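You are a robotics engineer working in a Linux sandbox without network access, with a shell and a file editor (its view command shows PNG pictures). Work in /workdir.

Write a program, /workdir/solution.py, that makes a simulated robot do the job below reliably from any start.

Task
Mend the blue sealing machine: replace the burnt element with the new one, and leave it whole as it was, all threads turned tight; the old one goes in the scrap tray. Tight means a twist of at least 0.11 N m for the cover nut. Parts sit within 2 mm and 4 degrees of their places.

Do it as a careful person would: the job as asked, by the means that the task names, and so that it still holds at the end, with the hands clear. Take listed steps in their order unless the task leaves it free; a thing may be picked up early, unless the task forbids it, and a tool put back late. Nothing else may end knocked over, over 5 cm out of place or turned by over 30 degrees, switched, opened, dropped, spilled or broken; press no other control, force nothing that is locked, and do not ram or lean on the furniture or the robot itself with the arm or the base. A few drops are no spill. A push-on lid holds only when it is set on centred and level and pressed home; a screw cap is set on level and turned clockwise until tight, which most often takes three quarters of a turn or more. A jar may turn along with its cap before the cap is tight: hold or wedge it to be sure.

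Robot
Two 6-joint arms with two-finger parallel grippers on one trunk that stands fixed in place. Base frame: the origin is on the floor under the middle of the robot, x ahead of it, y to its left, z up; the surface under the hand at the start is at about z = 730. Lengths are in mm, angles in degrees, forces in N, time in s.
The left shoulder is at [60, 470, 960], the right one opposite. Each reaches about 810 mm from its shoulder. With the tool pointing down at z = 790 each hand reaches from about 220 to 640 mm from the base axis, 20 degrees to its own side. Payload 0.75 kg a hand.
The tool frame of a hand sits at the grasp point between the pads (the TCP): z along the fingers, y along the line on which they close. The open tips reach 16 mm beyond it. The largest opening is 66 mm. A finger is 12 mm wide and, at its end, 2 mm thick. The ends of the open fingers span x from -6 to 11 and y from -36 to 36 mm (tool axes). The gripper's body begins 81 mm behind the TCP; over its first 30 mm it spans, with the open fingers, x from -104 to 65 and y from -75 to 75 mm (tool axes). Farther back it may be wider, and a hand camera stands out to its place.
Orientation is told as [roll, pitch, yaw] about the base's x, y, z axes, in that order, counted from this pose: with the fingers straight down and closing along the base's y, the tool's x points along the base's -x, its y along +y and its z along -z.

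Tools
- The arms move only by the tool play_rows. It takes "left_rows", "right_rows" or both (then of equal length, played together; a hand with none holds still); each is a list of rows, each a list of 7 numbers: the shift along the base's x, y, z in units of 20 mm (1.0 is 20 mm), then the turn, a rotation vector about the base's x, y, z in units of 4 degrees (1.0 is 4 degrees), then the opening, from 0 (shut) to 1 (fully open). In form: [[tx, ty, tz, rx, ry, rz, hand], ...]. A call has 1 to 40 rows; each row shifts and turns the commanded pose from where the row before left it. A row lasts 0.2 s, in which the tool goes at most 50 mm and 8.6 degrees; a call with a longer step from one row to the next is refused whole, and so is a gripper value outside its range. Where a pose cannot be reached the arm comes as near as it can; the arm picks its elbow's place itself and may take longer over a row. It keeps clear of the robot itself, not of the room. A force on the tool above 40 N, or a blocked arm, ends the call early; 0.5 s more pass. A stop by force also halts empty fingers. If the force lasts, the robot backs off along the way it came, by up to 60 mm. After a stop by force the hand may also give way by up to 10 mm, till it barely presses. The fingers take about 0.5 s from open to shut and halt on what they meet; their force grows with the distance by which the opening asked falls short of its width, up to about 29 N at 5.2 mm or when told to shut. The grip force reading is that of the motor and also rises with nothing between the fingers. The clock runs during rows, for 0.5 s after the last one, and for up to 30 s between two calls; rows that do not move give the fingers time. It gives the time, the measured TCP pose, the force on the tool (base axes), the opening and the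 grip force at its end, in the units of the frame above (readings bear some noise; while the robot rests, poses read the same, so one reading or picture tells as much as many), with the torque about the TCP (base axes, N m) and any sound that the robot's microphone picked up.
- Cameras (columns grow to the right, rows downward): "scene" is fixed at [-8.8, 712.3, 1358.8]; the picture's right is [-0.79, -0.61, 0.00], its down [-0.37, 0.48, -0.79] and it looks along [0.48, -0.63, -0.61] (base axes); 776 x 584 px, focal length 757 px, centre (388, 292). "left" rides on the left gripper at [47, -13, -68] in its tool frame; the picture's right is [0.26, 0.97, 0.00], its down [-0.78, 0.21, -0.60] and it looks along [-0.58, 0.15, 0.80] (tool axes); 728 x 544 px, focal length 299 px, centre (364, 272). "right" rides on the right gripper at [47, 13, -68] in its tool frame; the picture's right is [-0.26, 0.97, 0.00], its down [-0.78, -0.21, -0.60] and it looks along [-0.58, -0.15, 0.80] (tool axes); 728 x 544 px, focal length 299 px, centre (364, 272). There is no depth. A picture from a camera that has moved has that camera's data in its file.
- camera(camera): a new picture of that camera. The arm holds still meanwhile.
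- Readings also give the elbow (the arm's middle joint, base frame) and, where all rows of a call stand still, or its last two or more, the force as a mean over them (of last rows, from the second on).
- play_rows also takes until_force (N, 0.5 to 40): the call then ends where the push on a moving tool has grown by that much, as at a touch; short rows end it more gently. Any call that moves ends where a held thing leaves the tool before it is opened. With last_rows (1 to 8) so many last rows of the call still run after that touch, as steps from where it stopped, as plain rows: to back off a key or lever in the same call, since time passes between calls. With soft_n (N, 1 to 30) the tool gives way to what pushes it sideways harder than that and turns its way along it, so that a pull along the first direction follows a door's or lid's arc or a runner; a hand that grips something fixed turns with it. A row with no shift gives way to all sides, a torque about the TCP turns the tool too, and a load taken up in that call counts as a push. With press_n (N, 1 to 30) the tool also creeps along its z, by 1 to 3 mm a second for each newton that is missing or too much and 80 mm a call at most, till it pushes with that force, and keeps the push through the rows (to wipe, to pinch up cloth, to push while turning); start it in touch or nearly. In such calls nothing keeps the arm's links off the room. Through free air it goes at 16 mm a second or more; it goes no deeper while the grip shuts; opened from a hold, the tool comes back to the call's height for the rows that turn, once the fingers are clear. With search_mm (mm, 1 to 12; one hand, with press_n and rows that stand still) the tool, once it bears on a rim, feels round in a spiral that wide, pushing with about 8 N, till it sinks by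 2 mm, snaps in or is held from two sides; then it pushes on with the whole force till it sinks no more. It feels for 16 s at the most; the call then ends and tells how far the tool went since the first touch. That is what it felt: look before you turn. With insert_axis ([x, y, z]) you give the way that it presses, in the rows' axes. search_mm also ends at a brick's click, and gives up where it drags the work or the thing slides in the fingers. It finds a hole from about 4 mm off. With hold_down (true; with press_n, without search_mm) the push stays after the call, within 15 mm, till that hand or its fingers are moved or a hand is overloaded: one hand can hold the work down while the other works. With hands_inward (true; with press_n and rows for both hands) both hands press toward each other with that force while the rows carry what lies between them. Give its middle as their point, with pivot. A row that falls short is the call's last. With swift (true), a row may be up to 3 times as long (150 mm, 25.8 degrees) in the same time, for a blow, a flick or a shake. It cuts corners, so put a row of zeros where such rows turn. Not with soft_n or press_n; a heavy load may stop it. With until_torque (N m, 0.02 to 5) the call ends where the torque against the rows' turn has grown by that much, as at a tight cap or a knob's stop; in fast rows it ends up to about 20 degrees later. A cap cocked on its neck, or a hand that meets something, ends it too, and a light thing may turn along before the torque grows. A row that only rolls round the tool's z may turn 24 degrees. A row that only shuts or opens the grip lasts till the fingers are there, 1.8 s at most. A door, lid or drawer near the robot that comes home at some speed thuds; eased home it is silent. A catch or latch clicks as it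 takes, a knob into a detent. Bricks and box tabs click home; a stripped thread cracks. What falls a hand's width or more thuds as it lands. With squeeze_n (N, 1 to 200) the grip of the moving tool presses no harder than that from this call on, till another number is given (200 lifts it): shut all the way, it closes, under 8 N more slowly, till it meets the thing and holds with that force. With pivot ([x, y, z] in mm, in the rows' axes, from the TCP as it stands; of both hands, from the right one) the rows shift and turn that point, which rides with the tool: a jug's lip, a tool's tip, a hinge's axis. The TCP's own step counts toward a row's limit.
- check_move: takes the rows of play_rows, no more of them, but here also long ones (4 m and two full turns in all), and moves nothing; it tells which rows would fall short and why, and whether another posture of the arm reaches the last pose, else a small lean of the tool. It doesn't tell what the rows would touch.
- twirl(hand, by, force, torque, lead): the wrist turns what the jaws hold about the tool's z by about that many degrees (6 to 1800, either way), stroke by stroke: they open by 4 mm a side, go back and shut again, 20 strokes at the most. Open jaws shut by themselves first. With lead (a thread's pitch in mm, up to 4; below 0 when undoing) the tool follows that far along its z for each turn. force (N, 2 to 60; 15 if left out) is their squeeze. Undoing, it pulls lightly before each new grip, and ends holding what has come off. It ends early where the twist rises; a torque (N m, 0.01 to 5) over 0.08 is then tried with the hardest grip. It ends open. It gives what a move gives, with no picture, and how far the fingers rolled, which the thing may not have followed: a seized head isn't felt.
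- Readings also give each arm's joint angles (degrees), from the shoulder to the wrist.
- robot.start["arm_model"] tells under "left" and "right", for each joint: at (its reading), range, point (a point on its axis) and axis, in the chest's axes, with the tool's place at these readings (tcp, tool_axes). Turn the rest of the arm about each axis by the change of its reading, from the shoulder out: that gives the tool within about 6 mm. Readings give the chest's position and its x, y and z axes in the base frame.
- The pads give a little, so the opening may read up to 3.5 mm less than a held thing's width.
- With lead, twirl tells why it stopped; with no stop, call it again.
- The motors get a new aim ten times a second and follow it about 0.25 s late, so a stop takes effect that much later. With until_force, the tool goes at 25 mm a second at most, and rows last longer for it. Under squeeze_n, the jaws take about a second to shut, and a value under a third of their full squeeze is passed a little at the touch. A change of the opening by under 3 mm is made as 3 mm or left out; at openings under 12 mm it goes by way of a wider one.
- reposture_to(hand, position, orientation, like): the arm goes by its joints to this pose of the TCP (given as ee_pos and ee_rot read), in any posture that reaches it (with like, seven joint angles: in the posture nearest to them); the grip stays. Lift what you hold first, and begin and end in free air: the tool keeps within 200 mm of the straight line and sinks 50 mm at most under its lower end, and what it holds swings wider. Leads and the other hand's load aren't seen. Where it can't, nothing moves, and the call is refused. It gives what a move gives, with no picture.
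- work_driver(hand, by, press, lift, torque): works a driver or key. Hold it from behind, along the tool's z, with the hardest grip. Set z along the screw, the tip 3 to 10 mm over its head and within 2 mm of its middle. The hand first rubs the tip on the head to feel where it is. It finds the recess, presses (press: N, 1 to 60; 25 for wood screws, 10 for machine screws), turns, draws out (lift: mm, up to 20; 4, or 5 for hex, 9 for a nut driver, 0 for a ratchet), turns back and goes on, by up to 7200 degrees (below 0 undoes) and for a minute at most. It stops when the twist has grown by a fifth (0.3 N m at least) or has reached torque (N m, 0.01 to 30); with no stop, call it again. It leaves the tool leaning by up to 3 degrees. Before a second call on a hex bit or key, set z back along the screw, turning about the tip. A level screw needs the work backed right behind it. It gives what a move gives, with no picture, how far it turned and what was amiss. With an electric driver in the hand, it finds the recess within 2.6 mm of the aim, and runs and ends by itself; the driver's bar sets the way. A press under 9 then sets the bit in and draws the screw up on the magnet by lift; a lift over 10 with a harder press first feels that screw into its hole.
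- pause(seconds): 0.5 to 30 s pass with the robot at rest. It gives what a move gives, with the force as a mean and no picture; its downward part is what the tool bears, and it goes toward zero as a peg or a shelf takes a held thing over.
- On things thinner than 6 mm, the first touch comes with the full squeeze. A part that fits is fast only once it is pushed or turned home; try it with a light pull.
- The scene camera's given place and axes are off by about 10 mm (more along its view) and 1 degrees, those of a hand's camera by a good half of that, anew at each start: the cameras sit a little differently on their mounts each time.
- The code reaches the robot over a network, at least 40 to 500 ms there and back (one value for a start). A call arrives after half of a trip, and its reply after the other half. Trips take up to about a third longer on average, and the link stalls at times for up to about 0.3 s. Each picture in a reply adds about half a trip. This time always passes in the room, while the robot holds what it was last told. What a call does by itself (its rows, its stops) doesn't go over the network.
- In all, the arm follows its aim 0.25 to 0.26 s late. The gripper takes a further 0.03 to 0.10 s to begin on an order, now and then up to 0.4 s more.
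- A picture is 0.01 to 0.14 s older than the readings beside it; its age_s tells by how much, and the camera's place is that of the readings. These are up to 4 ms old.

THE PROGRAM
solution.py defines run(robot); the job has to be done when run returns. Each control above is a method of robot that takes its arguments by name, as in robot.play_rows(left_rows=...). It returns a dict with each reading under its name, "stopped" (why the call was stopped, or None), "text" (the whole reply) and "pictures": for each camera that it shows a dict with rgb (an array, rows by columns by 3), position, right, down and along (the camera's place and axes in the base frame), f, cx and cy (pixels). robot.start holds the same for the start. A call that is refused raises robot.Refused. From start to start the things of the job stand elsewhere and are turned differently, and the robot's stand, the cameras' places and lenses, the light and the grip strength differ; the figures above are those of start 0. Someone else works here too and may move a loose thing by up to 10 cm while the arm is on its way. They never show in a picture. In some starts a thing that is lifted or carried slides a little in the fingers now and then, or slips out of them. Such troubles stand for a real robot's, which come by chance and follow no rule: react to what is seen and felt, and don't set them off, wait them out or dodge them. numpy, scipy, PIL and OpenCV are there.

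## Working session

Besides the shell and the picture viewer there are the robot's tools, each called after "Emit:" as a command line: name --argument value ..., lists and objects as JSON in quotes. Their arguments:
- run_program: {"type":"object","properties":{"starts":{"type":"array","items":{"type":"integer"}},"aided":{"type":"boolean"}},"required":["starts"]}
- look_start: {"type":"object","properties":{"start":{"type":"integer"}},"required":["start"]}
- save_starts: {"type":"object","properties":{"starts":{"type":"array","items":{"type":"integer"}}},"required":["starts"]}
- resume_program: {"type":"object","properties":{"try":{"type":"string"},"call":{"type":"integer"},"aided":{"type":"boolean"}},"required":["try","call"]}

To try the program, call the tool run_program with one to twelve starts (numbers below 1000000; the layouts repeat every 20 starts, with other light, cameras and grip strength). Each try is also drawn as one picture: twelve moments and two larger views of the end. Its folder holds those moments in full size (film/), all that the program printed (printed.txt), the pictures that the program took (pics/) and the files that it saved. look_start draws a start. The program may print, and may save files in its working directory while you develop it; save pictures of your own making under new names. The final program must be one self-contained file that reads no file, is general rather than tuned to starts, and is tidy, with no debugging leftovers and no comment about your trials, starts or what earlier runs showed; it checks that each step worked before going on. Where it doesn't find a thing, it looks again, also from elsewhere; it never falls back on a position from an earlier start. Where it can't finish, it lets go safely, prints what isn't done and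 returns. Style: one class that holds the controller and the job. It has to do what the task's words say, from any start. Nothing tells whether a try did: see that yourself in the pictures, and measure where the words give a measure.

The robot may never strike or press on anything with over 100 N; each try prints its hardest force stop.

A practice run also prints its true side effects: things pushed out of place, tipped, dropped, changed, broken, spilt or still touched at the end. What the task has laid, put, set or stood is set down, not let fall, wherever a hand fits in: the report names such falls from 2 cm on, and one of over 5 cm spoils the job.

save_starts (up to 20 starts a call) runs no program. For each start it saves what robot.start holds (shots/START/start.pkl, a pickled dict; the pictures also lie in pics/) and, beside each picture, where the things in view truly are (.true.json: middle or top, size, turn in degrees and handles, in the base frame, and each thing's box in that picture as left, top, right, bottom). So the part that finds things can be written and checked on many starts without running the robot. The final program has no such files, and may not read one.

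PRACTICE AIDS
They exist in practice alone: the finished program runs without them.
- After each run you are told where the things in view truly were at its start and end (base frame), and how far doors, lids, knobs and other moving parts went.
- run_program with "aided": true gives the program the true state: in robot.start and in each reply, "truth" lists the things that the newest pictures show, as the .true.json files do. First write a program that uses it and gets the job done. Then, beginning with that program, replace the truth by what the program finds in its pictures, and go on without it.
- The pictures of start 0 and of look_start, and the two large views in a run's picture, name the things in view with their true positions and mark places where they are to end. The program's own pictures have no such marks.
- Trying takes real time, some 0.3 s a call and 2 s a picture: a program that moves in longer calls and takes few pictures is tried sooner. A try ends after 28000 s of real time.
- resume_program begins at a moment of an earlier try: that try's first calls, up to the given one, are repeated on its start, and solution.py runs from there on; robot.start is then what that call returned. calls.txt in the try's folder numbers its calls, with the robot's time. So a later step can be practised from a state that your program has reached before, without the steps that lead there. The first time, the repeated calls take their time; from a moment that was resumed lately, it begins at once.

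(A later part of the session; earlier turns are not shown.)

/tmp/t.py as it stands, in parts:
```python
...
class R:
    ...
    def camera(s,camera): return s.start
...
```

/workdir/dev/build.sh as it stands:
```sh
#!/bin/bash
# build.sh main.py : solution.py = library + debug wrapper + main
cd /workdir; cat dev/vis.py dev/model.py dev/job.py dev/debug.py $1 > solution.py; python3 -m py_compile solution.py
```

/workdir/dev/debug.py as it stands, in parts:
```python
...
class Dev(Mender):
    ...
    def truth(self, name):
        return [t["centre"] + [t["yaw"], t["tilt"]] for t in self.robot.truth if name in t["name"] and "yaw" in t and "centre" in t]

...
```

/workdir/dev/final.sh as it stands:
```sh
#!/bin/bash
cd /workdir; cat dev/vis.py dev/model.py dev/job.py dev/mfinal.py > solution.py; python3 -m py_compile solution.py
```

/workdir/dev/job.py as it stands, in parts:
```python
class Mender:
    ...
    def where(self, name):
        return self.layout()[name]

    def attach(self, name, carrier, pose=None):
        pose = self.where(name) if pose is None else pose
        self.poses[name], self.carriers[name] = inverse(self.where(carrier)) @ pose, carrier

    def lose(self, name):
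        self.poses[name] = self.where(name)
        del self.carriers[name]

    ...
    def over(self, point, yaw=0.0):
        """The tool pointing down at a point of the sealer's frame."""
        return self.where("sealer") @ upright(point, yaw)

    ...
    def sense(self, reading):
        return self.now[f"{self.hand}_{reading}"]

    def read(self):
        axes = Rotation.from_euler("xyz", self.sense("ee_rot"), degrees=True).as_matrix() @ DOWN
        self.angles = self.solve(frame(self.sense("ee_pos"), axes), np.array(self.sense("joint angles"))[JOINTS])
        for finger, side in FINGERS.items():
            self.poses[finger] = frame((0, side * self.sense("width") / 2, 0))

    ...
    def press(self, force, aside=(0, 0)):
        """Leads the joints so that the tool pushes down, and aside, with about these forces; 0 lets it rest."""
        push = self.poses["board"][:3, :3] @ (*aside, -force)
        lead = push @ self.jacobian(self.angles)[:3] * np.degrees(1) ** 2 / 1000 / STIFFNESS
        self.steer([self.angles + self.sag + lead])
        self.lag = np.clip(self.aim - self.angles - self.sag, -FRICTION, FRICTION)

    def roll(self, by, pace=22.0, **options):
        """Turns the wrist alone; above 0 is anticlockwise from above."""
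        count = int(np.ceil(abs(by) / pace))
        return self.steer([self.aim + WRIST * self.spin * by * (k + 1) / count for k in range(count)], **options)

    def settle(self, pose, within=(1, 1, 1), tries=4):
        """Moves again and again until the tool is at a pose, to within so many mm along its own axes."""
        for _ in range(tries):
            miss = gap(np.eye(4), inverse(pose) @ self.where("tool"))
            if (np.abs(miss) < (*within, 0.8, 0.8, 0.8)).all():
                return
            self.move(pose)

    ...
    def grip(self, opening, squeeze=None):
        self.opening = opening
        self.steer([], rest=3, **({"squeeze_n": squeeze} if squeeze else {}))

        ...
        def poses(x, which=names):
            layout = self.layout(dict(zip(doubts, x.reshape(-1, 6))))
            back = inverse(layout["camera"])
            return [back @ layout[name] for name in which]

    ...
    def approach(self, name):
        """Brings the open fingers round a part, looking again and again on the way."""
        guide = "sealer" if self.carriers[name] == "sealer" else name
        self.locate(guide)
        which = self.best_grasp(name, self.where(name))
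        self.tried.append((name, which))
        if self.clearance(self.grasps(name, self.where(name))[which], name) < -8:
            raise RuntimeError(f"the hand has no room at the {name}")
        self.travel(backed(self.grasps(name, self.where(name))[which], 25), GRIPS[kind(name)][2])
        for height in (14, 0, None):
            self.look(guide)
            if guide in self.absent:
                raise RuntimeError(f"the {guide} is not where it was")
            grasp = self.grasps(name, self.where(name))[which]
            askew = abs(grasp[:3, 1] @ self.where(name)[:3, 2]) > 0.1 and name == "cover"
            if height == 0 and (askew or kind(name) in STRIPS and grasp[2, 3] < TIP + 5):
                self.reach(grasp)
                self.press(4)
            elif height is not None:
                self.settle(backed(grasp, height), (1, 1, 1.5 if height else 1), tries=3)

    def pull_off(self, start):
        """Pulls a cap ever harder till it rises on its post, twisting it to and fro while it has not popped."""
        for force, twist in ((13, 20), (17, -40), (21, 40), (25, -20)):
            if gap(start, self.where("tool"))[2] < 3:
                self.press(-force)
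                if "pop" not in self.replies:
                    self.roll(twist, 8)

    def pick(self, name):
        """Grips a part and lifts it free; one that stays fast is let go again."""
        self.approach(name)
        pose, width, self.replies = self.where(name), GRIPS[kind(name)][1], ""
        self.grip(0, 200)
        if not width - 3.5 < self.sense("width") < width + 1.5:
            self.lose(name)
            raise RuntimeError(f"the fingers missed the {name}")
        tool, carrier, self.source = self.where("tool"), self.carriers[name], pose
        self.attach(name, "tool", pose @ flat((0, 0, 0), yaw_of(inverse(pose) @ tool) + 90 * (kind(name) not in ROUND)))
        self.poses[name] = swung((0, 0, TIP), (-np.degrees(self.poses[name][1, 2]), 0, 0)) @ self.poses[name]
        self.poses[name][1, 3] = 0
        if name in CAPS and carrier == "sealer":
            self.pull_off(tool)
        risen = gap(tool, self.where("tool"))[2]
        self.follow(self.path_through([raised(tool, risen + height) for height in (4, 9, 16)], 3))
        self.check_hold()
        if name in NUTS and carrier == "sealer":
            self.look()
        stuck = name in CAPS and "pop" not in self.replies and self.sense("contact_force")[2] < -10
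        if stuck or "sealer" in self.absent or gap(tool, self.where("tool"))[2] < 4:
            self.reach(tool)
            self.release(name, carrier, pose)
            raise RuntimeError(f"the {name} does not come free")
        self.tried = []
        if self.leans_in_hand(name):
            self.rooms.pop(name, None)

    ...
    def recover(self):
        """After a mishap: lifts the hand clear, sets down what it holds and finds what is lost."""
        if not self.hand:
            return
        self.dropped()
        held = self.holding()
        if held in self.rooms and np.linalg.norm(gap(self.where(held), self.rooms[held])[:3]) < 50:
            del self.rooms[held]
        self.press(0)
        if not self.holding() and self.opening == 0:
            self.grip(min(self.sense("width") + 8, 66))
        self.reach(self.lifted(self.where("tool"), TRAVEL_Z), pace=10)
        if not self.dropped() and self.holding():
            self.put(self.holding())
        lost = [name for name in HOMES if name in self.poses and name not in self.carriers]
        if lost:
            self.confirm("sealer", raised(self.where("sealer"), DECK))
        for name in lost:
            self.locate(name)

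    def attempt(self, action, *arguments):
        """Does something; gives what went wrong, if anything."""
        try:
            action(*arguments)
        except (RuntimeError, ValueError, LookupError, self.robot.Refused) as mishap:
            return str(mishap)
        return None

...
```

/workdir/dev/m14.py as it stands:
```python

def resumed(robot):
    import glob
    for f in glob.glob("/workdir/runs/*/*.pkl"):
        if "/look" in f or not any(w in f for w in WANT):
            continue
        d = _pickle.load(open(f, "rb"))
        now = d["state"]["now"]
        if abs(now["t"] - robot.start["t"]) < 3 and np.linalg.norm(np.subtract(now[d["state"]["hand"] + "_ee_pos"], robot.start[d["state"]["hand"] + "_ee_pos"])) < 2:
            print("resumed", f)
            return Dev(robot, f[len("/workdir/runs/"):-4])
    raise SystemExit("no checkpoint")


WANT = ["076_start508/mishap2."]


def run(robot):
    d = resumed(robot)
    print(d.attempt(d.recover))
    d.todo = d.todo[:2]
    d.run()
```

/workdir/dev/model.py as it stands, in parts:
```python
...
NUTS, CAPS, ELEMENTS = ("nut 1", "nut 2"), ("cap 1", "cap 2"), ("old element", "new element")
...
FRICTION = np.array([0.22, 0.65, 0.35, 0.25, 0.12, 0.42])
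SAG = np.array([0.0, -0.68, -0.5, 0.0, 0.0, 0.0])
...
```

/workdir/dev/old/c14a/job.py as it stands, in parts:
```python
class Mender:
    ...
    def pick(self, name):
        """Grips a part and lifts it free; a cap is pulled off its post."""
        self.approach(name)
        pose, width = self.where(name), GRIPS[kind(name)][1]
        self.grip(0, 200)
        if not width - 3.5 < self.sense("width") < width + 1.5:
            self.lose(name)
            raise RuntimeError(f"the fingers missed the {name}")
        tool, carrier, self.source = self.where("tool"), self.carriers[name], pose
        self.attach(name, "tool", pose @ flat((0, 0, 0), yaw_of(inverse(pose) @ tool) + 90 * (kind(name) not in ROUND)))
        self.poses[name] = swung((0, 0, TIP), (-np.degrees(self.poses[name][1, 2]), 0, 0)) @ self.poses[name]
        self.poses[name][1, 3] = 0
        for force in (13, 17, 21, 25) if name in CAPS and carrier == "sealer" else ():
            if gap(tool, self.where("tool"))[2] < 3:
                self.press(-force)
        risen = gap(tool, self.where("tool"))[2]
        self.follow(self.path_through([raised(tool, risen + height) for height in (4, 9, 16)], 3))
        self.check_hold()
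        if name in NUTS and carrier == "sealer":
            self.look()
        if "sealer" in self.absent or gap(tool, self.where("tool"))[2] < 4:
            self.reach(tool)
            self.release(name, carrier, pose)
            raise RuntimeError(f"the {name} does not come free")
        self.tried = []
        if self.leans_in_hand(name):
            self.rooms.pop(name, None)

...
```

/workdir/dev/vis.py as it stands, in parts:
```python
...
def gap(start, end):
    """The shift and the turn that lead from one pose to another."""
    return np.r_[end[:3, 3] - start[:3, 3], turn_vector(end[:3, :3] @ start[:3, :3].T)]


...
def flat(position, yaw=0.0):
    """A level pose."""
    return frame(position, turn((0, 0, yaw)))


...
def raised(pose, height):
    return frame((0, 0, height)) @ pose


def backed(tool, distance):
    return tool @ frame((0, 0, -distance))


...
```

```bash
cd /workdir; grep "truth" runs/085_start724/log.txt | cut -c60-260; cat > dev/m15.py <<'E'


def run(robot):
    d = Dev(robot, "080_start724/mishap1")
    d.now = dict(robot.start)
    d.read()
    d.aim, d.adrift = d.angles + SAG + np.array([-0.27, -3.65, -0.64, 0.07, -0.76, 0.86]), False
    d.lag = np.clip(d.aim - d.angles - d.sag, -FRICTION, FRICTION)
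    d.press(0)
    d.grip(27)
    d.attach("cap 2", "sealer", d.source)
    tool = d.over((0, -88, 86), -90)
    d.settle(tool)
    d.grip(0, 200)

    def free(tag):
        d.robot.camera(camera=d.hand)
        print(tag, "pop" in d.replies, np.round(gap(tool, d.where("tool"))[[2, 5]], 1), d.sense("contact_force"), d.sense("moment"), d.truth("terminal")[1:], d.truth("blue"))
        return "pop" in d.replies or gap(tool, d.where("tool"))[2] > 9

    d.press(-13)
    if free("pull"):
        return
    d.press(20)
    if free("push"):
        return
    d.press(-17)
    if free("pull"):
        return
    d.roll(28, 8)
    if free("twist"):
        return
    for _ in range(2):
        d.press(0)
        d.grip(27)
        d.roll(-56)
        d.grip(0, 200)
        d.press(-15)
        for _ in range(2):
            d.roll(28, 8)
            if free("ratchet"):
                return
    for _ in range(2):
        d.roll(-28, 8)
        if free("back"):
            return
    d.press(0)
    d.grip(27)
E
bash dev/build.sh dev/m15.py
```

```text
p(308,130,748;-91;0) cap(383,51,815;-78;0) nut(306,178,748;150;0) nut(306,227,748;151;0) old(381,139,805;-89;0) sealer(377,139,794;-89;0) tray(260,-30,751;-90;0)
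p(308,130,748;-91;0) cap(383,51,815;-76;0) nut(306,178,748;150;0) nut(306,227,748;151;0) old(382,139,805;-89;0) sealer(377,139,794;-89;0) tray(260,-30,751;-90;0)
p(308,130,748;-91;0) cap(383,51,815;-76;0) nut(306,178,748;150;0) nut(306,227,748;151;0) old(381,139,805;-89;0) sealer(377,139,794;-89;0) tray(260,-30,751;-90;0)
p(308,130,748;-91;0) cap(385,51,815;-75;0) nut(306,178,748;150;0) nut(306,227,748;151;0) old(383,139,805;-89;0) sealer(378,139,794;-88;0) tray(260,-30,751;-90;0)
p(308,130,748;-91;0) cap(387,50,815;-75;0) nut(306,178,748;150;0) nut(306,227,748;151;0) old(383,138,805;-88;0) sealer(379,138,794;-88;0) tray(260,-30,751;-90;0)
p(308,130,748;-91;0) cap(388,49,815;-75;0) nut(306,178,748;150;0) nut(306,227,748;151;0) old(384,137,805;-88;0) sealer(380,137,794;-88;0) tray(260,-30,751;-90;0)
```

Emit:
resume_program --try "080_start724" --call 319 --aided true

```text
start 724: the program ran to its end; ended at 634 s after 36 calls; force stops 0; side effects: none; picture: runs/086_start724/film.png
truly, at the start (base frame, mm): new element middle [265.0, 250.0, 756.0], turned -90.0 degrees; non-stick cover middle [380.0, 140.0, 803.0], turned -90.0 degrees; terminal cap middle [380.0, 228.0, 815.0], turned -90.0 degrees; terminal cap middle [380.0, 52.0, 815.0], turned -90.0 degrees; cover nut middle [352.0, 182.0, 807.0], turned -90.0 degrees; cover nut middle [408.0, 98.0, 807.0], turned -90.0 degrees; burnt element middle [380.0, 140.0, 805.0], turned -90.0 degrees; scrap tray top [260.0, -30.0, 744.0], turned -90.0 degrees; sealing machine arm middle [380.0, -113.0, 843.0], turned to 178.0 degrees (shut 0.0, open 178.0); blue sealing machine middle [376.0, 140.0, 794.0], turned -90.0 degrees; scrap tray middle [260.0, -30.0, 751.0], turned -90.0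 degrees; sealer repair work board middle [305.0, 120.0, 742.0], turned -90.0 degrees; sealer repair leaflet middle [615.0, 116.0, 863.0], turned -92.0 degrees
truly, at the end (base frame, mm): new element middle [265.0, 250.0, 756.0], turned -90.0 degrees; non-stick cover middle [368.0, 378.0, 746.0], turned -90.0 degrees; terminal cap middle [308.0, 131.0, 748.0], turned -91.0 degrees; terminal cap middle [379.0, 52.0, 815.0], turned -13.0 degrees; cover nut middle [306.0, 178.0, 748.0], turned 150.0 degrees; cover nut middle [306.0, 227.0, 748.0], turned 151.0 degrees; burnt element middle [378.0, 140.0, 805.0], turned -90.0 degrees; scrap tray top [260.0, -30.0, 744.0], turned -90.0 degrees; blue sealing machine middle [374.0, 140.0, 794.0], turned -90.0 degrees; sealer repair work board middle [305.0, 120.0, 742.0], turned -90.0 degrees; sealing machine arm middle [378.0, -112.0, 843.0], turned to 178.0 degrees (shut 0.0, open 178.0); scrap tray middle [260.0, -30.0, 751.0], turned -90.0 degrees; sealer repair leaflet middle [615.0, 116.0, 863.0], turned -92.0 degrees
truly, parts that move: sealing machine arm turns from 0 (shut) to 178 (open) degrees: 178 at the start, 178 to 178 on the way, 178 at the end
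pull False [0.3 0.1] [6.7, -8.1, -5.7] [0.07, 0.05, 0.01] [[379.0, 52.0, 815.0, -89.0, 0]] [[375.0, 140.0, 794.0, -90.0, 0]]
push False [ 0.3 -0. ] [2.9, -3.5, 17.0] [0.02, 0.06, -0.03] [[379.0, 52.0, 815.0, -89.0, 0]] [[375.0, 140.0, 794.0, -90.0, 0]]
pull False [ 0.8 -0.1] [-3.5, 3.9, -15.4] [-0.17, 0.0, -0.05] [[379.0, 52.0, 815.0, -89.0, 0]] [[375.0, 140.0, 794.0, -90.0, 0]]
twist False [ 1.3 27.4] [1.4, -1.5, -14.5] [0.04, -0.01, -0.17] [[379.0, 52.0, 815.0, -66.0, 0]] [[375.0, 140.0, 794.0, -90.0, 0]]
ratchet False [ 2.9 -0.8] [1.7, -3.5, -9.3] [-0.06, -0.04, -0.16] [[381.0, 53.0, 816.0, -38.0, 0]] [[376.0, 140.0, 795.0, -90.0, 0]]
ratchet False [ 2.9 27.3] [6.1, -6.3, -8.6] [0.12, 0.11, -0.13] [[382.0, 53.0, 816.0, -10.0, 0]] [[377.0, 140.0, 795.0, -89.0, 0]]
ratchet False [ 2.7 -1. ] [6.0, -8.5, -10.8] [0.14, 0.17, -0.12] [[380.0, 52.0, 815.0, 13.0, 0]] [[375.0, 140.0, 794.0, -90.0, 0]]
ratchet False [ 2.9 26.8] [3.1, -6.0, -10.7] [0.15, 0.22, -0.11] [[381.0, 52.0, 815.0, 39.0, 0]] [[376.0, 140.0, 794.0, -90.0, 0]]
back False [ 3.2 -0.5] [-3.1, 3.3, -12.4] [-0.06, -0.11, 0.12] [[381.0, 52.0, 815.0, 13.0, 0]] [[376.0, 140.0, 794.0, -90.0, 0]]
back False [  3.5 -28.6] [1.1, -3.1, -12.4] [0.05, -0.08, 0.12] [[379.0, 52.0, 815.0, -13.0, 0]] [[374.0, 140.0, 794.0, -90.0, 0]]
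```

```bash
cd /workdir; python3 - <<'E'
s=open('dev/m15.py').read()
s=s[:s.index('    d.press(-13)\n    if free("pull")')]+'''    d.press(-15)
    if free("pull"):
        return
    for aside in ((5, 0), (-5, 0), (0, 6), (0, -6)):
        d.press(-13, aside)
        if free(f"rock {aside}"):
            return
    for z in (83, 81.5):
        d.press(0)
        d.grip(27)
        d.settle(d.over((0, -88, z), -90), tries=5)
        d.grip(0, 200)
        d.press(-17)
        if free(f"low {z}"):
            return
        for by in (25, -50, 25):
            d.roll(by, 8)
            if free(f"twist {by}"):
                return
    d.press(0)
    d.grip(27)
'''
open('dev/m15.py','w').write(s)
E
bash dev/build.sh dev/m15.py
```

```text
(no output)
```

Emit:
resume_program --try "080_start724" --call 319 --aided true

```text
start 724: the program ran to its end; ended at 638 s after 41 calls; force stops 0; side effects: seal burnt is still touched; picture: runs/087_start724/film.png
truly, at the start (base frame, mm): new element middle [265.0, 250.0, 756.0], turned -90.0 degrees; non-stick cover middle [380.0, 140.0, 803.0], turned -90.0 degrees; terminal cap middle [380.0, 228.0, 815.0], turned -90.0 degrees; terminal cap middle [380.0, 52.0, 815.0], turned -90.0 degrees; cover nut middle [352.0, 182.0, 807.0], turned -90.0 degrees; cover nut middle [408.0, 98.0, 807.0], turned -90.0 degrees; burnt element middle [380.0, 140.0, 805.0], turned -90.0 degrees; scrap tray top [260.0, -30.0, 744.0], turned -90.0 degrees; sealing machine arm middle [380.0, -113.0, 843.0], turned to 178.0 degrees (shut 0.0, open 178.0); blue sealing machine middle [376.0, 140.0, 794.0], turned -90.0 degrees; scrap tray middle [260.0, -30.0, 751.0], turned -90.0 degrees; sealer repair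 work board middle [305.0, 120.0, 742.0], turned -90.0 degrees; sealer repair leaflet middle [615.0, 116.0, 863.0], turned -92.0 degrees
truly, at the end (base frame, mm): new element middle [265.0, 250.0, 756.0], turned -90.0 degrees; non-stick cover middle [368.0, 378.0, 746.0], turned -90.0 degrees; terminal cap middle [308.0, 130.0, 748.0], turned -91.0 degrees; terminal cap middle [389.0, 38.0, 824.0], turned -104.0 degrees; cover nut middle [306.0, 178.0, 748.0], turned 150.0 degrees; cover nut middle [306.0, 227.0, 748.0], turned 151.0 degrees; burnt element middle [388.0, 127.0, 816.0], turned -90.0 degrees; scrap tray top [260.0, -30.0, 744.0], turned -90.0 degrees; blue sealing machine middle [381.0, 126.0, 794.0], turned -88.0 degrees; sealer repair work board middle [305.0, 120.0, 742.0], turned -90.0 degrees; scrap tray middle [260.0, -30.0, 751.0], turned -90.0 degrees; sealing machine arm middle [394.0, -126.0, 843.0], turned to 178.0 degrees (shut 0.0, open 178.0); sealer repair leaflet middle [615.0, 116.0, 863.0], turned -92.0 degrees
truly, parts that move: sealing machine arm turns from 0 (shut) to 178 (open) degrees: 178 at the start, 178 to 178 on the way, 178 at the end
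pull False [ 0.9 -0. ] [-1.7, 2.8, -9.1] [-0.09, 0.02, -0.07] [[381.0, 52.0, 815.0, -89.0, 0]] [[376.0, 140.0, 794.0, -90.0, 0]]
rock (5, 0) False [3.1 0.9] [1.2, -2.9, -13.2] [-0.09, 0.16, 0.05] [[412.0, 68.0, 817.0, -88.0, 1]] [[393.0, 154.0, 795.0, -81.0, 1]]
rock (-5, 0) False [ 2.4 -0.1] [3.2, -2.4, -11.6] [0.25, 0.11, 0.01] [[386.0, 53.0, 815.0, -90.0, 0]] [[379.0, 141.0, 794.0, -88.0, 0]]
rock (0, 6) False [2.  0.6] [4.9, -9.5, -11.5] [-0.13, 0.12, -0.04] [[410.0, 75.0, 815.0, -89.0, 1]] [[392.0, 161.0, 794.0, -81.0, 0]]
rock (0, -6) False [2.3 0.2] [0.0, 5.1, -8.8] [0.26, 0.1, -0.01] [[398.0, 59.0, 815.0, -89.0, 0]] [[386.0, 146.0, 794.0, -85.0, 0]]
low 83 False [-1.6 -2.4] [2.8, 1.0, -10.5] [0.18, -0.02, -0.13] [[359.0, 42.0, 815.0, -101.0, 0]] [[363.0, 130.0, 794.0, -95.0, 0]]
twist 25 False [-1.2 22.1] [7.1, -6.3, -10.0] [0.19, -0.02, -0.12] [[358.0, 41.0, 815.0, -80.0, 0]] [[362.0, 129.0, 794.0, -95.0, 0]]
twist -50 False [ -1. -27.] [0.3, 0.0, -10.8] [0.08, 0.03, 0.15] [[357.0, 40.0, 815.0, -127.0, 0]] [[361.0, 128.0, 794.0, -96.0, 0]]
twist 25 False [-0.8 -2.7] [1.3, 2.8, -11.2] [-0.05, -0.15, -0.17] [[357.0, 40.0, 815.0, -105.0, 0]] [[361.0, 128.0, 794.0, -96.0, 0]]
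low 81.5 True [1.9 0.7] [-6.9, -1.8, -7.6] [-0.1, 0.07, -0.03] [[389.0, 38.0, 823.0, -104.0, 1]] [[381.0, 126.0, 794.0, -88.0, 0]]
```

```bash
cd /workdir; python3 - <<'E'
s=open('dev/job.py').read()
a=s.index('    def pull_off(self, start):'); b=s.index('    def pick(self, name):')
s=s[:a]+s[b:]
s=s.replace('''        if name in CAPS and carrier == "sealer":
            self.pull_off(tool)
''','''        for force in (13, 17, 21, 25) if name in CAPS and carrier == "sealer" else ():
            if gap(tool, self.where("tool"))[2] < 3:
                self.press(-force)
''')
s=s.replace('"""Grips a part and lifts it free; one that stays fast is let go again."""','"""Grips a part and lifts it free, pulling a cap off its post; a part that stays fast is let go again."""')
s=s.replace('''                self.settle(backed(grasp, height), (1, 1, 1.5 if height else 1), tries=3)
''','''                self.settle(backed(grasp, height), (1, 1, 1.5 if height else 1), tries=3)
        if name in CAPS and guide == "sealer":
            self.settle(raised(grasp, 1), (3, 2, 2.5))
''')
open('dev/job.py','w').write(s)
m=open('dev/m14.py').read()
m=m[:m.index('WANT = [')]+'''WANT = ["080_start724/park_cap1."]


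def run(robot):
    d = resumed(robot)
    true = d.where("sealer")
    d.poses["sealer"] = d.poses["sealer"] @ flat((22, -14, 0), 6)
    d.lose("cap 1")
    print(d.attempt(d.recover), gap(true, d.where("sealer")))
    d.todo = d.todo[:1]
    d.run()
'''
open('dev/m15.py','w').write(m)
E
diff dev/job.py dev/old/c14a/job.py; bash dev/build.sh dev/m15.py
```

```text
601,602d600
<         if name in CAPS and guide == "sealer":
<             self.settle(raised(grasp, 1), (3, 2, 2.5))
605c603
<         """Grips a part and lifts it free, pulling a cap off its post; a part that stays fast is let go again."""
---
>         """Grips a part and lifts it free; a cap is pulled off its post."""
607c605
<         pose, width, self.replies = self.where(name), GRIPS[kind(name)][1], ""
---
>         pose, width = self.where(name), GRIPS[kind(name)][1]
624,625c622
<         stuck = name in CAPS and "pop" not in self.replies and self.sense("contact_force")[2] < -10
<         if stuck or "sealer" in self.absent or gap(tool, self.where("tool"))[2] < 4:
---
>         if "sealer" in self.absent or gap(tool, self.where("tool"))[2] < 4:
988,992c985,987
<         lost = [name for name in HOMES if name in self.poses and name not in self.carriers]
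<         if lost:
<             self.confirm("sealer", raised(self.where("sealer"), DECK))
<         for name in lost:
<             self.locate(name)
---
>         for name in HOMES:
>             if name in self.poses and name not in self.carriers:
>                 self.locate(name)
```

Emit:
resume_program --try "080_start724" --call 301 --aided true

```text
start 724: the program ran to its end; ended at 627 s after 33 calls; force stops 0; side effects: none; picture: runs/088_start724/film.png
truly, at the start (base frame, mm): new element middle [265.0, 250.0, 756.0], turned -90.0 degrees; non-stick cover middle [380.0, 140.0, 803.0], turned -90.0 degrees; terminal cap middle [380.0, 228.0, 815.0], turned -90.0 degrees; terminal cap middle [380.0, 52.0, 815.0], turned -90.0 degrees; cover nut middle [352.0, 182.0, 807.0], turned -90.0 degrees; cover nut middle [408.0, 98.0, 807.0], turned -90.0 degrees; burnt element middle [380.0, 140.0, 805.0], turned -90.0 degrees; scrap tray top [260.0, -30.0, 744.0], turned -90.0 degrees; sealing machine arm middle [380.0, -113.0, 843.0], turned to 178.0 degrees (shut 0.0, open 178.0); blue sealing machine middle [376.0, 140.0, 794.0], turned -90.0 degrees; scrap tray middle [260.0, -30.0, 751.0], turned -90.0 degrees; sealer repair work board middle [305.0, 120.0, 742.0], turned -90.0 degrees; sealer repair leaflet middle [615.0, 116.0, 863.0], turned -92.0 degrees
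truly, at the end (base frame, mm): new element middle [265.0, 250.0, 756.0], turned -90.0 degrees; non-stick cover middle [368.0, 378.0, 746.0], turned -90.0 degrees; terminal cap middle [308.0, 130.0, 748.0], turned -91.0 degrees; terminal cap middle [306.0, 272.0, 748.0], turned 1.0 degrees; cover nut middle [306.0, 178.0, 748.0], turned 150.0 degrees; cover nut middle [306.0, 227.0, 748.0], turned 151.0 degrees; burnt element middle [380.0, 140.0, 805.0], turned -90.0 degrees; scrap tray top [260.0, -30.0, 744.0], turned -90.0 degrees; blue sealing machine middle [375.0, 140.0, 794.0], turned -90.0 degrees; sealer repair work board middle [305.0, 120.0, 742.0], turned -90.0 degrees; sealing machine arm middle [381.0, -113.0, 843.0], turned to 178.0 degrees (shut 0.0, open 178.0); sealer repair leaflet middle [615.0, 116.0, 863.0], turned -92.0 degrees; scrap tray middle [260.0, -30.0, 751.0], turned -90.0 degrees
truly, parts that move: sealing machine arm turns from 0 (shut) to 178 (open) degrees: 178 at the start, 178 to 178 on the way, 178 at the end
resumed /workdir/runs/080_start724/park_cap1.pkl
None [ 0.3  -0.24  0.    0.    0.    0.33]
The sealer is mended.
```

```bash
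cd /workdir; head -70 runs/088_start724/log.txt | cut -c1-150
```

```text
      . [302] t=564.8 p=[-94.46  12.32  37.68] yaw=-6.1 tilt=[ 0.21 -0.7 ] F=[-3.5, 2.3, -0.3] M=[-0.04, -0.08, 0.08] w=27.1 g=0.0 lag=[-0.15 -0.21  0
      . [303] t=569.1 p=[-92.79  12.7  143.78] yaw=-6.1 tilt=[ 0.37 -0.83] F=[0.0, -1.8, -4.6] M=[-0.07, -0.09, -0.07] w=27.1 g=0.1 lag=[-0.1  -0.95 -
      . [304] t=572.0 p=[  9.73   3.03 176.81] yaw=0.1 tilt=[0.04 0.48] F=[-8.3, 8.0, -1.6] M=[-0.1, -0.06, 0.14] w=66.0 g=0.1 lag=[-0.32  0.61 -0.76 
look 67 [305] board:0.03/301[-0.31 -0.01 -0.07] sealer:0.03/301[-6.31 -0.76  1.54]
spot 68 [305] sealer in board of 2 0.92 [ 0.17  0.54 -0.05] yaw 0.4 tilt 0.0
look 69 [305] board:0.92/277[-0.03 -0.02  0.04] sealer:0.92/277[-0.04 -0.   -0.  ]
      . [306] t=576.6 p=[-60.28 -10.66 146.12] yaw=0.6 tilt=[-0.08 -0.2 ] F=[6.5, -7.4, -0.8] M=[0.11, 0.03, -0.13] w=66.0 g=0.1 lag=[ 0.4  -0.92  0.5
spot 70 [307] cap 1 in board of 2 1.00 [-72.34  -9.81   1.01] yaw -0.0 tilt 0.0
look 71 [307] board:0.81/171[0.05 0.07 0.1 ] sealer:0.78/146[-0.34 -0.82  0.16] cap 1:1.00/24[0.13 0.05 0.01]
      . [308] t=580.5 p=[-155.65   39.5   222.64] yaw=0.2 tilt=[ 0.37 -0.31] F=[5.2, -6.6, -1.6] M=[-0.12, -0.05, -0.05] w=66.0 g=0.1 lag=[ 0.16 -0.49
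look 72 [309] board:0.90/94[-0.09 -0.08 -0.06] sealer:0.90/94[ 0.5  -1.26  0.02]
      . [310] t=585.7 p=[  7.37   0.26 142.61] yaw=0.1 tilt=[-0.4   0.09] F=[-7.3, 5.8, -0.5] M=[-0.14, -0.04, 0.12] w=66.0 g=0.1 lag=[-0.15  0.35 -0.
look 73 [311] board:0.93/325[-0.4   0.08  0.13] sealer:0.93/325[-0.64  1.12 -0.04]
      . [312] t=591.8 p=[  0.4  -88.27 110.73] yaw=-90.3 tilt=[0.17 0.41] F=[-0.7, 0.3, 2.2] M=[0.06, 0.01, 0.06] w=26.9 g=0.1 lag=[ 0.16  0.09  0.6  
look 74 [313] board:0.98/157[-0.29  0.24 -0.03] sealer:0.98/157[-0.41  0.37 -0.12]
      . [314] t=593.4 p=[ -0.95 -87.79  96.53] yaw=-89.8 tilt=[-0.09  0.04] F=[2.7, -2.3, 2.2] M=[0.12, 0.01, -0.1] w=26.9 g=0.1 lag=[ 0.18  0.21  0.2
      . [315] t=594.6 p=[ -0.47 -86.08  98.1 ] yaw=-90.1 tilt=[-0.02  0.65] F=[-2.6, 3.2, -3.2] M=[-0.1, -0.04, 0.1] w=26.9 g=0.1 lag=[-0.16 -1.07 -0.
      . [316] t=595.8 p=[ -0.17 -88.67 100.04] yaw=-90.4 tilt=[-0.08  0.05] F=[-1.7, 1.9, -2.0] M=[0.1, -0.01, 0.05] w=26.9 g=0.0 lag=[-0.2  -1.22  0.
look 75 [317] board:0.95/156[-0.31  0.2   0.02] sealer:0.95/156[ 0.14 -0.33 -0.06]
      . [318] t=597.4 p=[  0.03 -89.12  84.98] yaw=-89.9 tilt=[ 0.08 -0.22] F=[-1.8, 0.7, 3.5] M=[-0.04, -0.06, -0.05] w=26.9 g=0.1 lag=[-0.25 -0.04  
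      . [319] t=598.6 p=[  0.42 -86.42  85.04] yaw=-90.2 tilt=[0.15 0.49] F=[3.7, -6.0, -2.7] M=[-0.01, 0.03, 0.16] w=26.9 g=0.1 lag=[-0.26 -1.31  0.4
      . [320] t=599.9 p=[  0.53 -87.82  84.96] yaw=-90.1 tilt=[0.17 0.09] F=[2.4, -3.3, -2.8] M=[0.01, -0.01, 0.06] w=26.9 g=0.0 lag=[-0.28 -1.41  0.0
look 76 [321] board:0.95/155[-0.59  0.14  0.02] sealer:0.95/155[-0.11  0.11  0.09]
   [322] heard: pop
      . [322] t=601.6 p=[  0.01 -88.12  85.54] yaw=-90.2 tilt=[0.06 0.15] F=[0.6, -0.3, 0.6] M=[-0.02, -0.08, 0.04] w=15.1 g=23.9 lag=[-0.3  -1.37  0.
      . [323] t=602.8 p=[  4.08 -91.61  95.04] yaw=-90.3 tilt=[ 1.1  -0.71] F=[4.5, -5.0, -3.7] M=[0.03, 0.1, -0.06] w=15.1 g=23.9 lag=[-0.03 -1.43  0
      . [324] t=606.1 p=[  0.73 -88.89 109.81] yaw=-89.9 tilt=[-0.05  0.24] F=[1.2, 0.1, -4.6] M=[-0.08, -0.03, -0.01] w=15.1 g=24.4 lag=[ 0.01 -1.86 
      . [325] t=613.0 p=[-71.72 129.69  42.46] yaw=0.3 tilt=[ 1.06 -1.15] F=[1.0, -1.4, 2.4] M=[0.07, 0.11, 0.03] w=15.1 g=24.0 lag=[-0.18  0.58  0.23
look 77 [326] board:0.90/58[ 0.02 -0.25  0.11] sealer:0.90/58[ 2.52 -0.93  0.07] cap 2:0.43/31[ 0.07 -0.03  0.16]
spot 78 [326] cap 2 in tool of 1 0.44 [-72.22 129.37  23.61] yaw 0.6 tilt 1.1
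      . [327] t=614.8 p=[-79.95 133.8   23.71] yaw=0.1 tilt=[-0.58  0.05] F=[-1.6, 0.2, 3.4] M=[0.1, 0.06, 0.09] w=15.1 g=24.1 lag=[-0.48  0.49  0.27 
      . [328] t=616.1 p=[-75.16 131.99  26.49] yaw=0.0 tilt=[ 0.34 -0.4 ] F=[0.7, -2.5, -4.0] M=[0.07, 0.06, 0.06] w=15.1 g=23.6 lag=[-0.58 -0.47 -0.1
      . [329] t=618.1 p=[-75.32 133.48  17.79] yaw=-0.2 tilt=[ 0.14 -0.2 ] F=[1.2, -2.7, 8.9] M=[0.13, 0.18, 0.06] w=15.1 g=24.0 lag=[-0.5   0.72  0.5
      . [330] t=619.3 p=[-75.71 132.49  17.99] yaw=0.1 tilt=[-0.05 -0.41] F=[0.0, 0.0, -2.5] M=[0.08, 0.06, 0.08] w=15.1 g=24.0 lag=[-0.17 -0.28  0.13
      . [331] t=620.8 p=[-75.71 132.59  18.09] yaw=0.2 tilt=[-0.05 -0.41] F=[0.4, -1.5, -2.9] M=[0.07, 0.03, 0.08] w=27.1 g=0.1 lag=[-0.15 -0.25  0.11
      . [332] t=622.6 p=[-74.6  131.27  42.06] yaw=0.1 tilt=[ 0.15 -0.61] F=[-1.7, -0.5, -4.7] M=[-0.05, -0.11, -0.11] w=27.1 g=0.2 lag=[-0.28 -0.67 -
look 79 [333] board:0.82/109[-0.26 -0.14  0.22] sealer:0.80/68[0.05 0.15 0.07] cap 2:0.85/41[ 1.22 -1.89  0.05]
   truth new(265,250,756;-90;0) cover(368,378,746;-90;0) cap(308,130,748;-91;0) cap(306,272,748;1;0) nut(306,178,748;150;0) nut(306,227,748;151;0) old
== checkpoint park_cap2 333 622.6
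      . [334] t=627.3 p=[-18.63   2.42 238.91] yaw=0.5 tilt=[0.21 0.54] F=[-6.3, 8.3, -3.6] M=[-0.11, -0.05, -0.07] w=27.1 g=0.2 lag=[ 0.16  0.34 -0.4
```

```bash
cd /workdir; python3 - <<'E'
s=open('dev/job.py').read()
s=s.replace('"""Brings the open fingers round a part, looking again and again on the way."""','"""Brings the open fingers round a part, looking again and again; at a cap their tips stay over the element."""')
s=s.replace('"""After a mishap: lifts the hand clear, sets down what it holds and finds what is lost."""','"""After a mishap: lifts the hand clear, sets down what it holds, and finds the sealer and what is lost."""')
open('dev/job.py','w').write(s)
E
bash dev/final.sh; mkdir -p dev/old/c15a; cp dev/vis.py dev/model.py dev/job.py dev/old/c15a/; cp solution.py dev/old/c15a/solution_clean.py; awk 'length>120' solution.py; python3 -m pyflakes solution.py 2>&1 | head; diff solution.py dev/old/c14a/solution_clean.py; wc -l solution.py
```

```text
python3.13: No module named pyflakes
1109c1109
<         """Brings the open fingers round a part, looking again and again; at a cap their tips stay over the element."""
---
>         """Brings the open fingers round a part, looking again and again on the way."""
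1128,1129d1127
<         if name in CAPS and guide == "sealer":
<             self.settle(raised(grasp, 1), (3, 2, 2.5))
1132c1130
<         """Grips a part and lifts it free, pulling a cap off its post; a part that stays fast is let go again."""
---
>         """Grips a part and lifts it free; a cap is pulled off its post."""
1134c1132
<         pose, width, self.replies = self.where(name), GRIPS[kind(name)][1], ""
---
>         pose, width = self.where(name), GRIPS[kind(name)][1]
1151,1152c1149
<         stuck = name in CAPS and "pop" not in self.replies and self.sense("contact_force")[2] < -10
<         if stuck or "sealer" in self.absent or gap(tool, self.where("tool"))[2] < 4:
---
>         if "sealer" in self.absent or gap(tool, self.where("tool"))[2] < 4:
1502c1499
<         """After a mishap: lifts the hand clear, sets down what it holds, and finds the sealer and what is lost."""
---
>         """After a mishap: lifts the hand clear, sets down what it holds and finds what is lost."""
1515,1519c1512,1514
<         lost = [name for name in HOMES if name in self.poses and name not in self.carriers]
<         if lost:
<             self.confirm("sealer", raised(self.where("sealer"), DECK))
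<         for name in lost:
<             self.locate(name)
---
>         for name in HOMES:
>             if name in self.poses and name not in self.carriers:
>                 self.locate(name)
1549 solution.py
```

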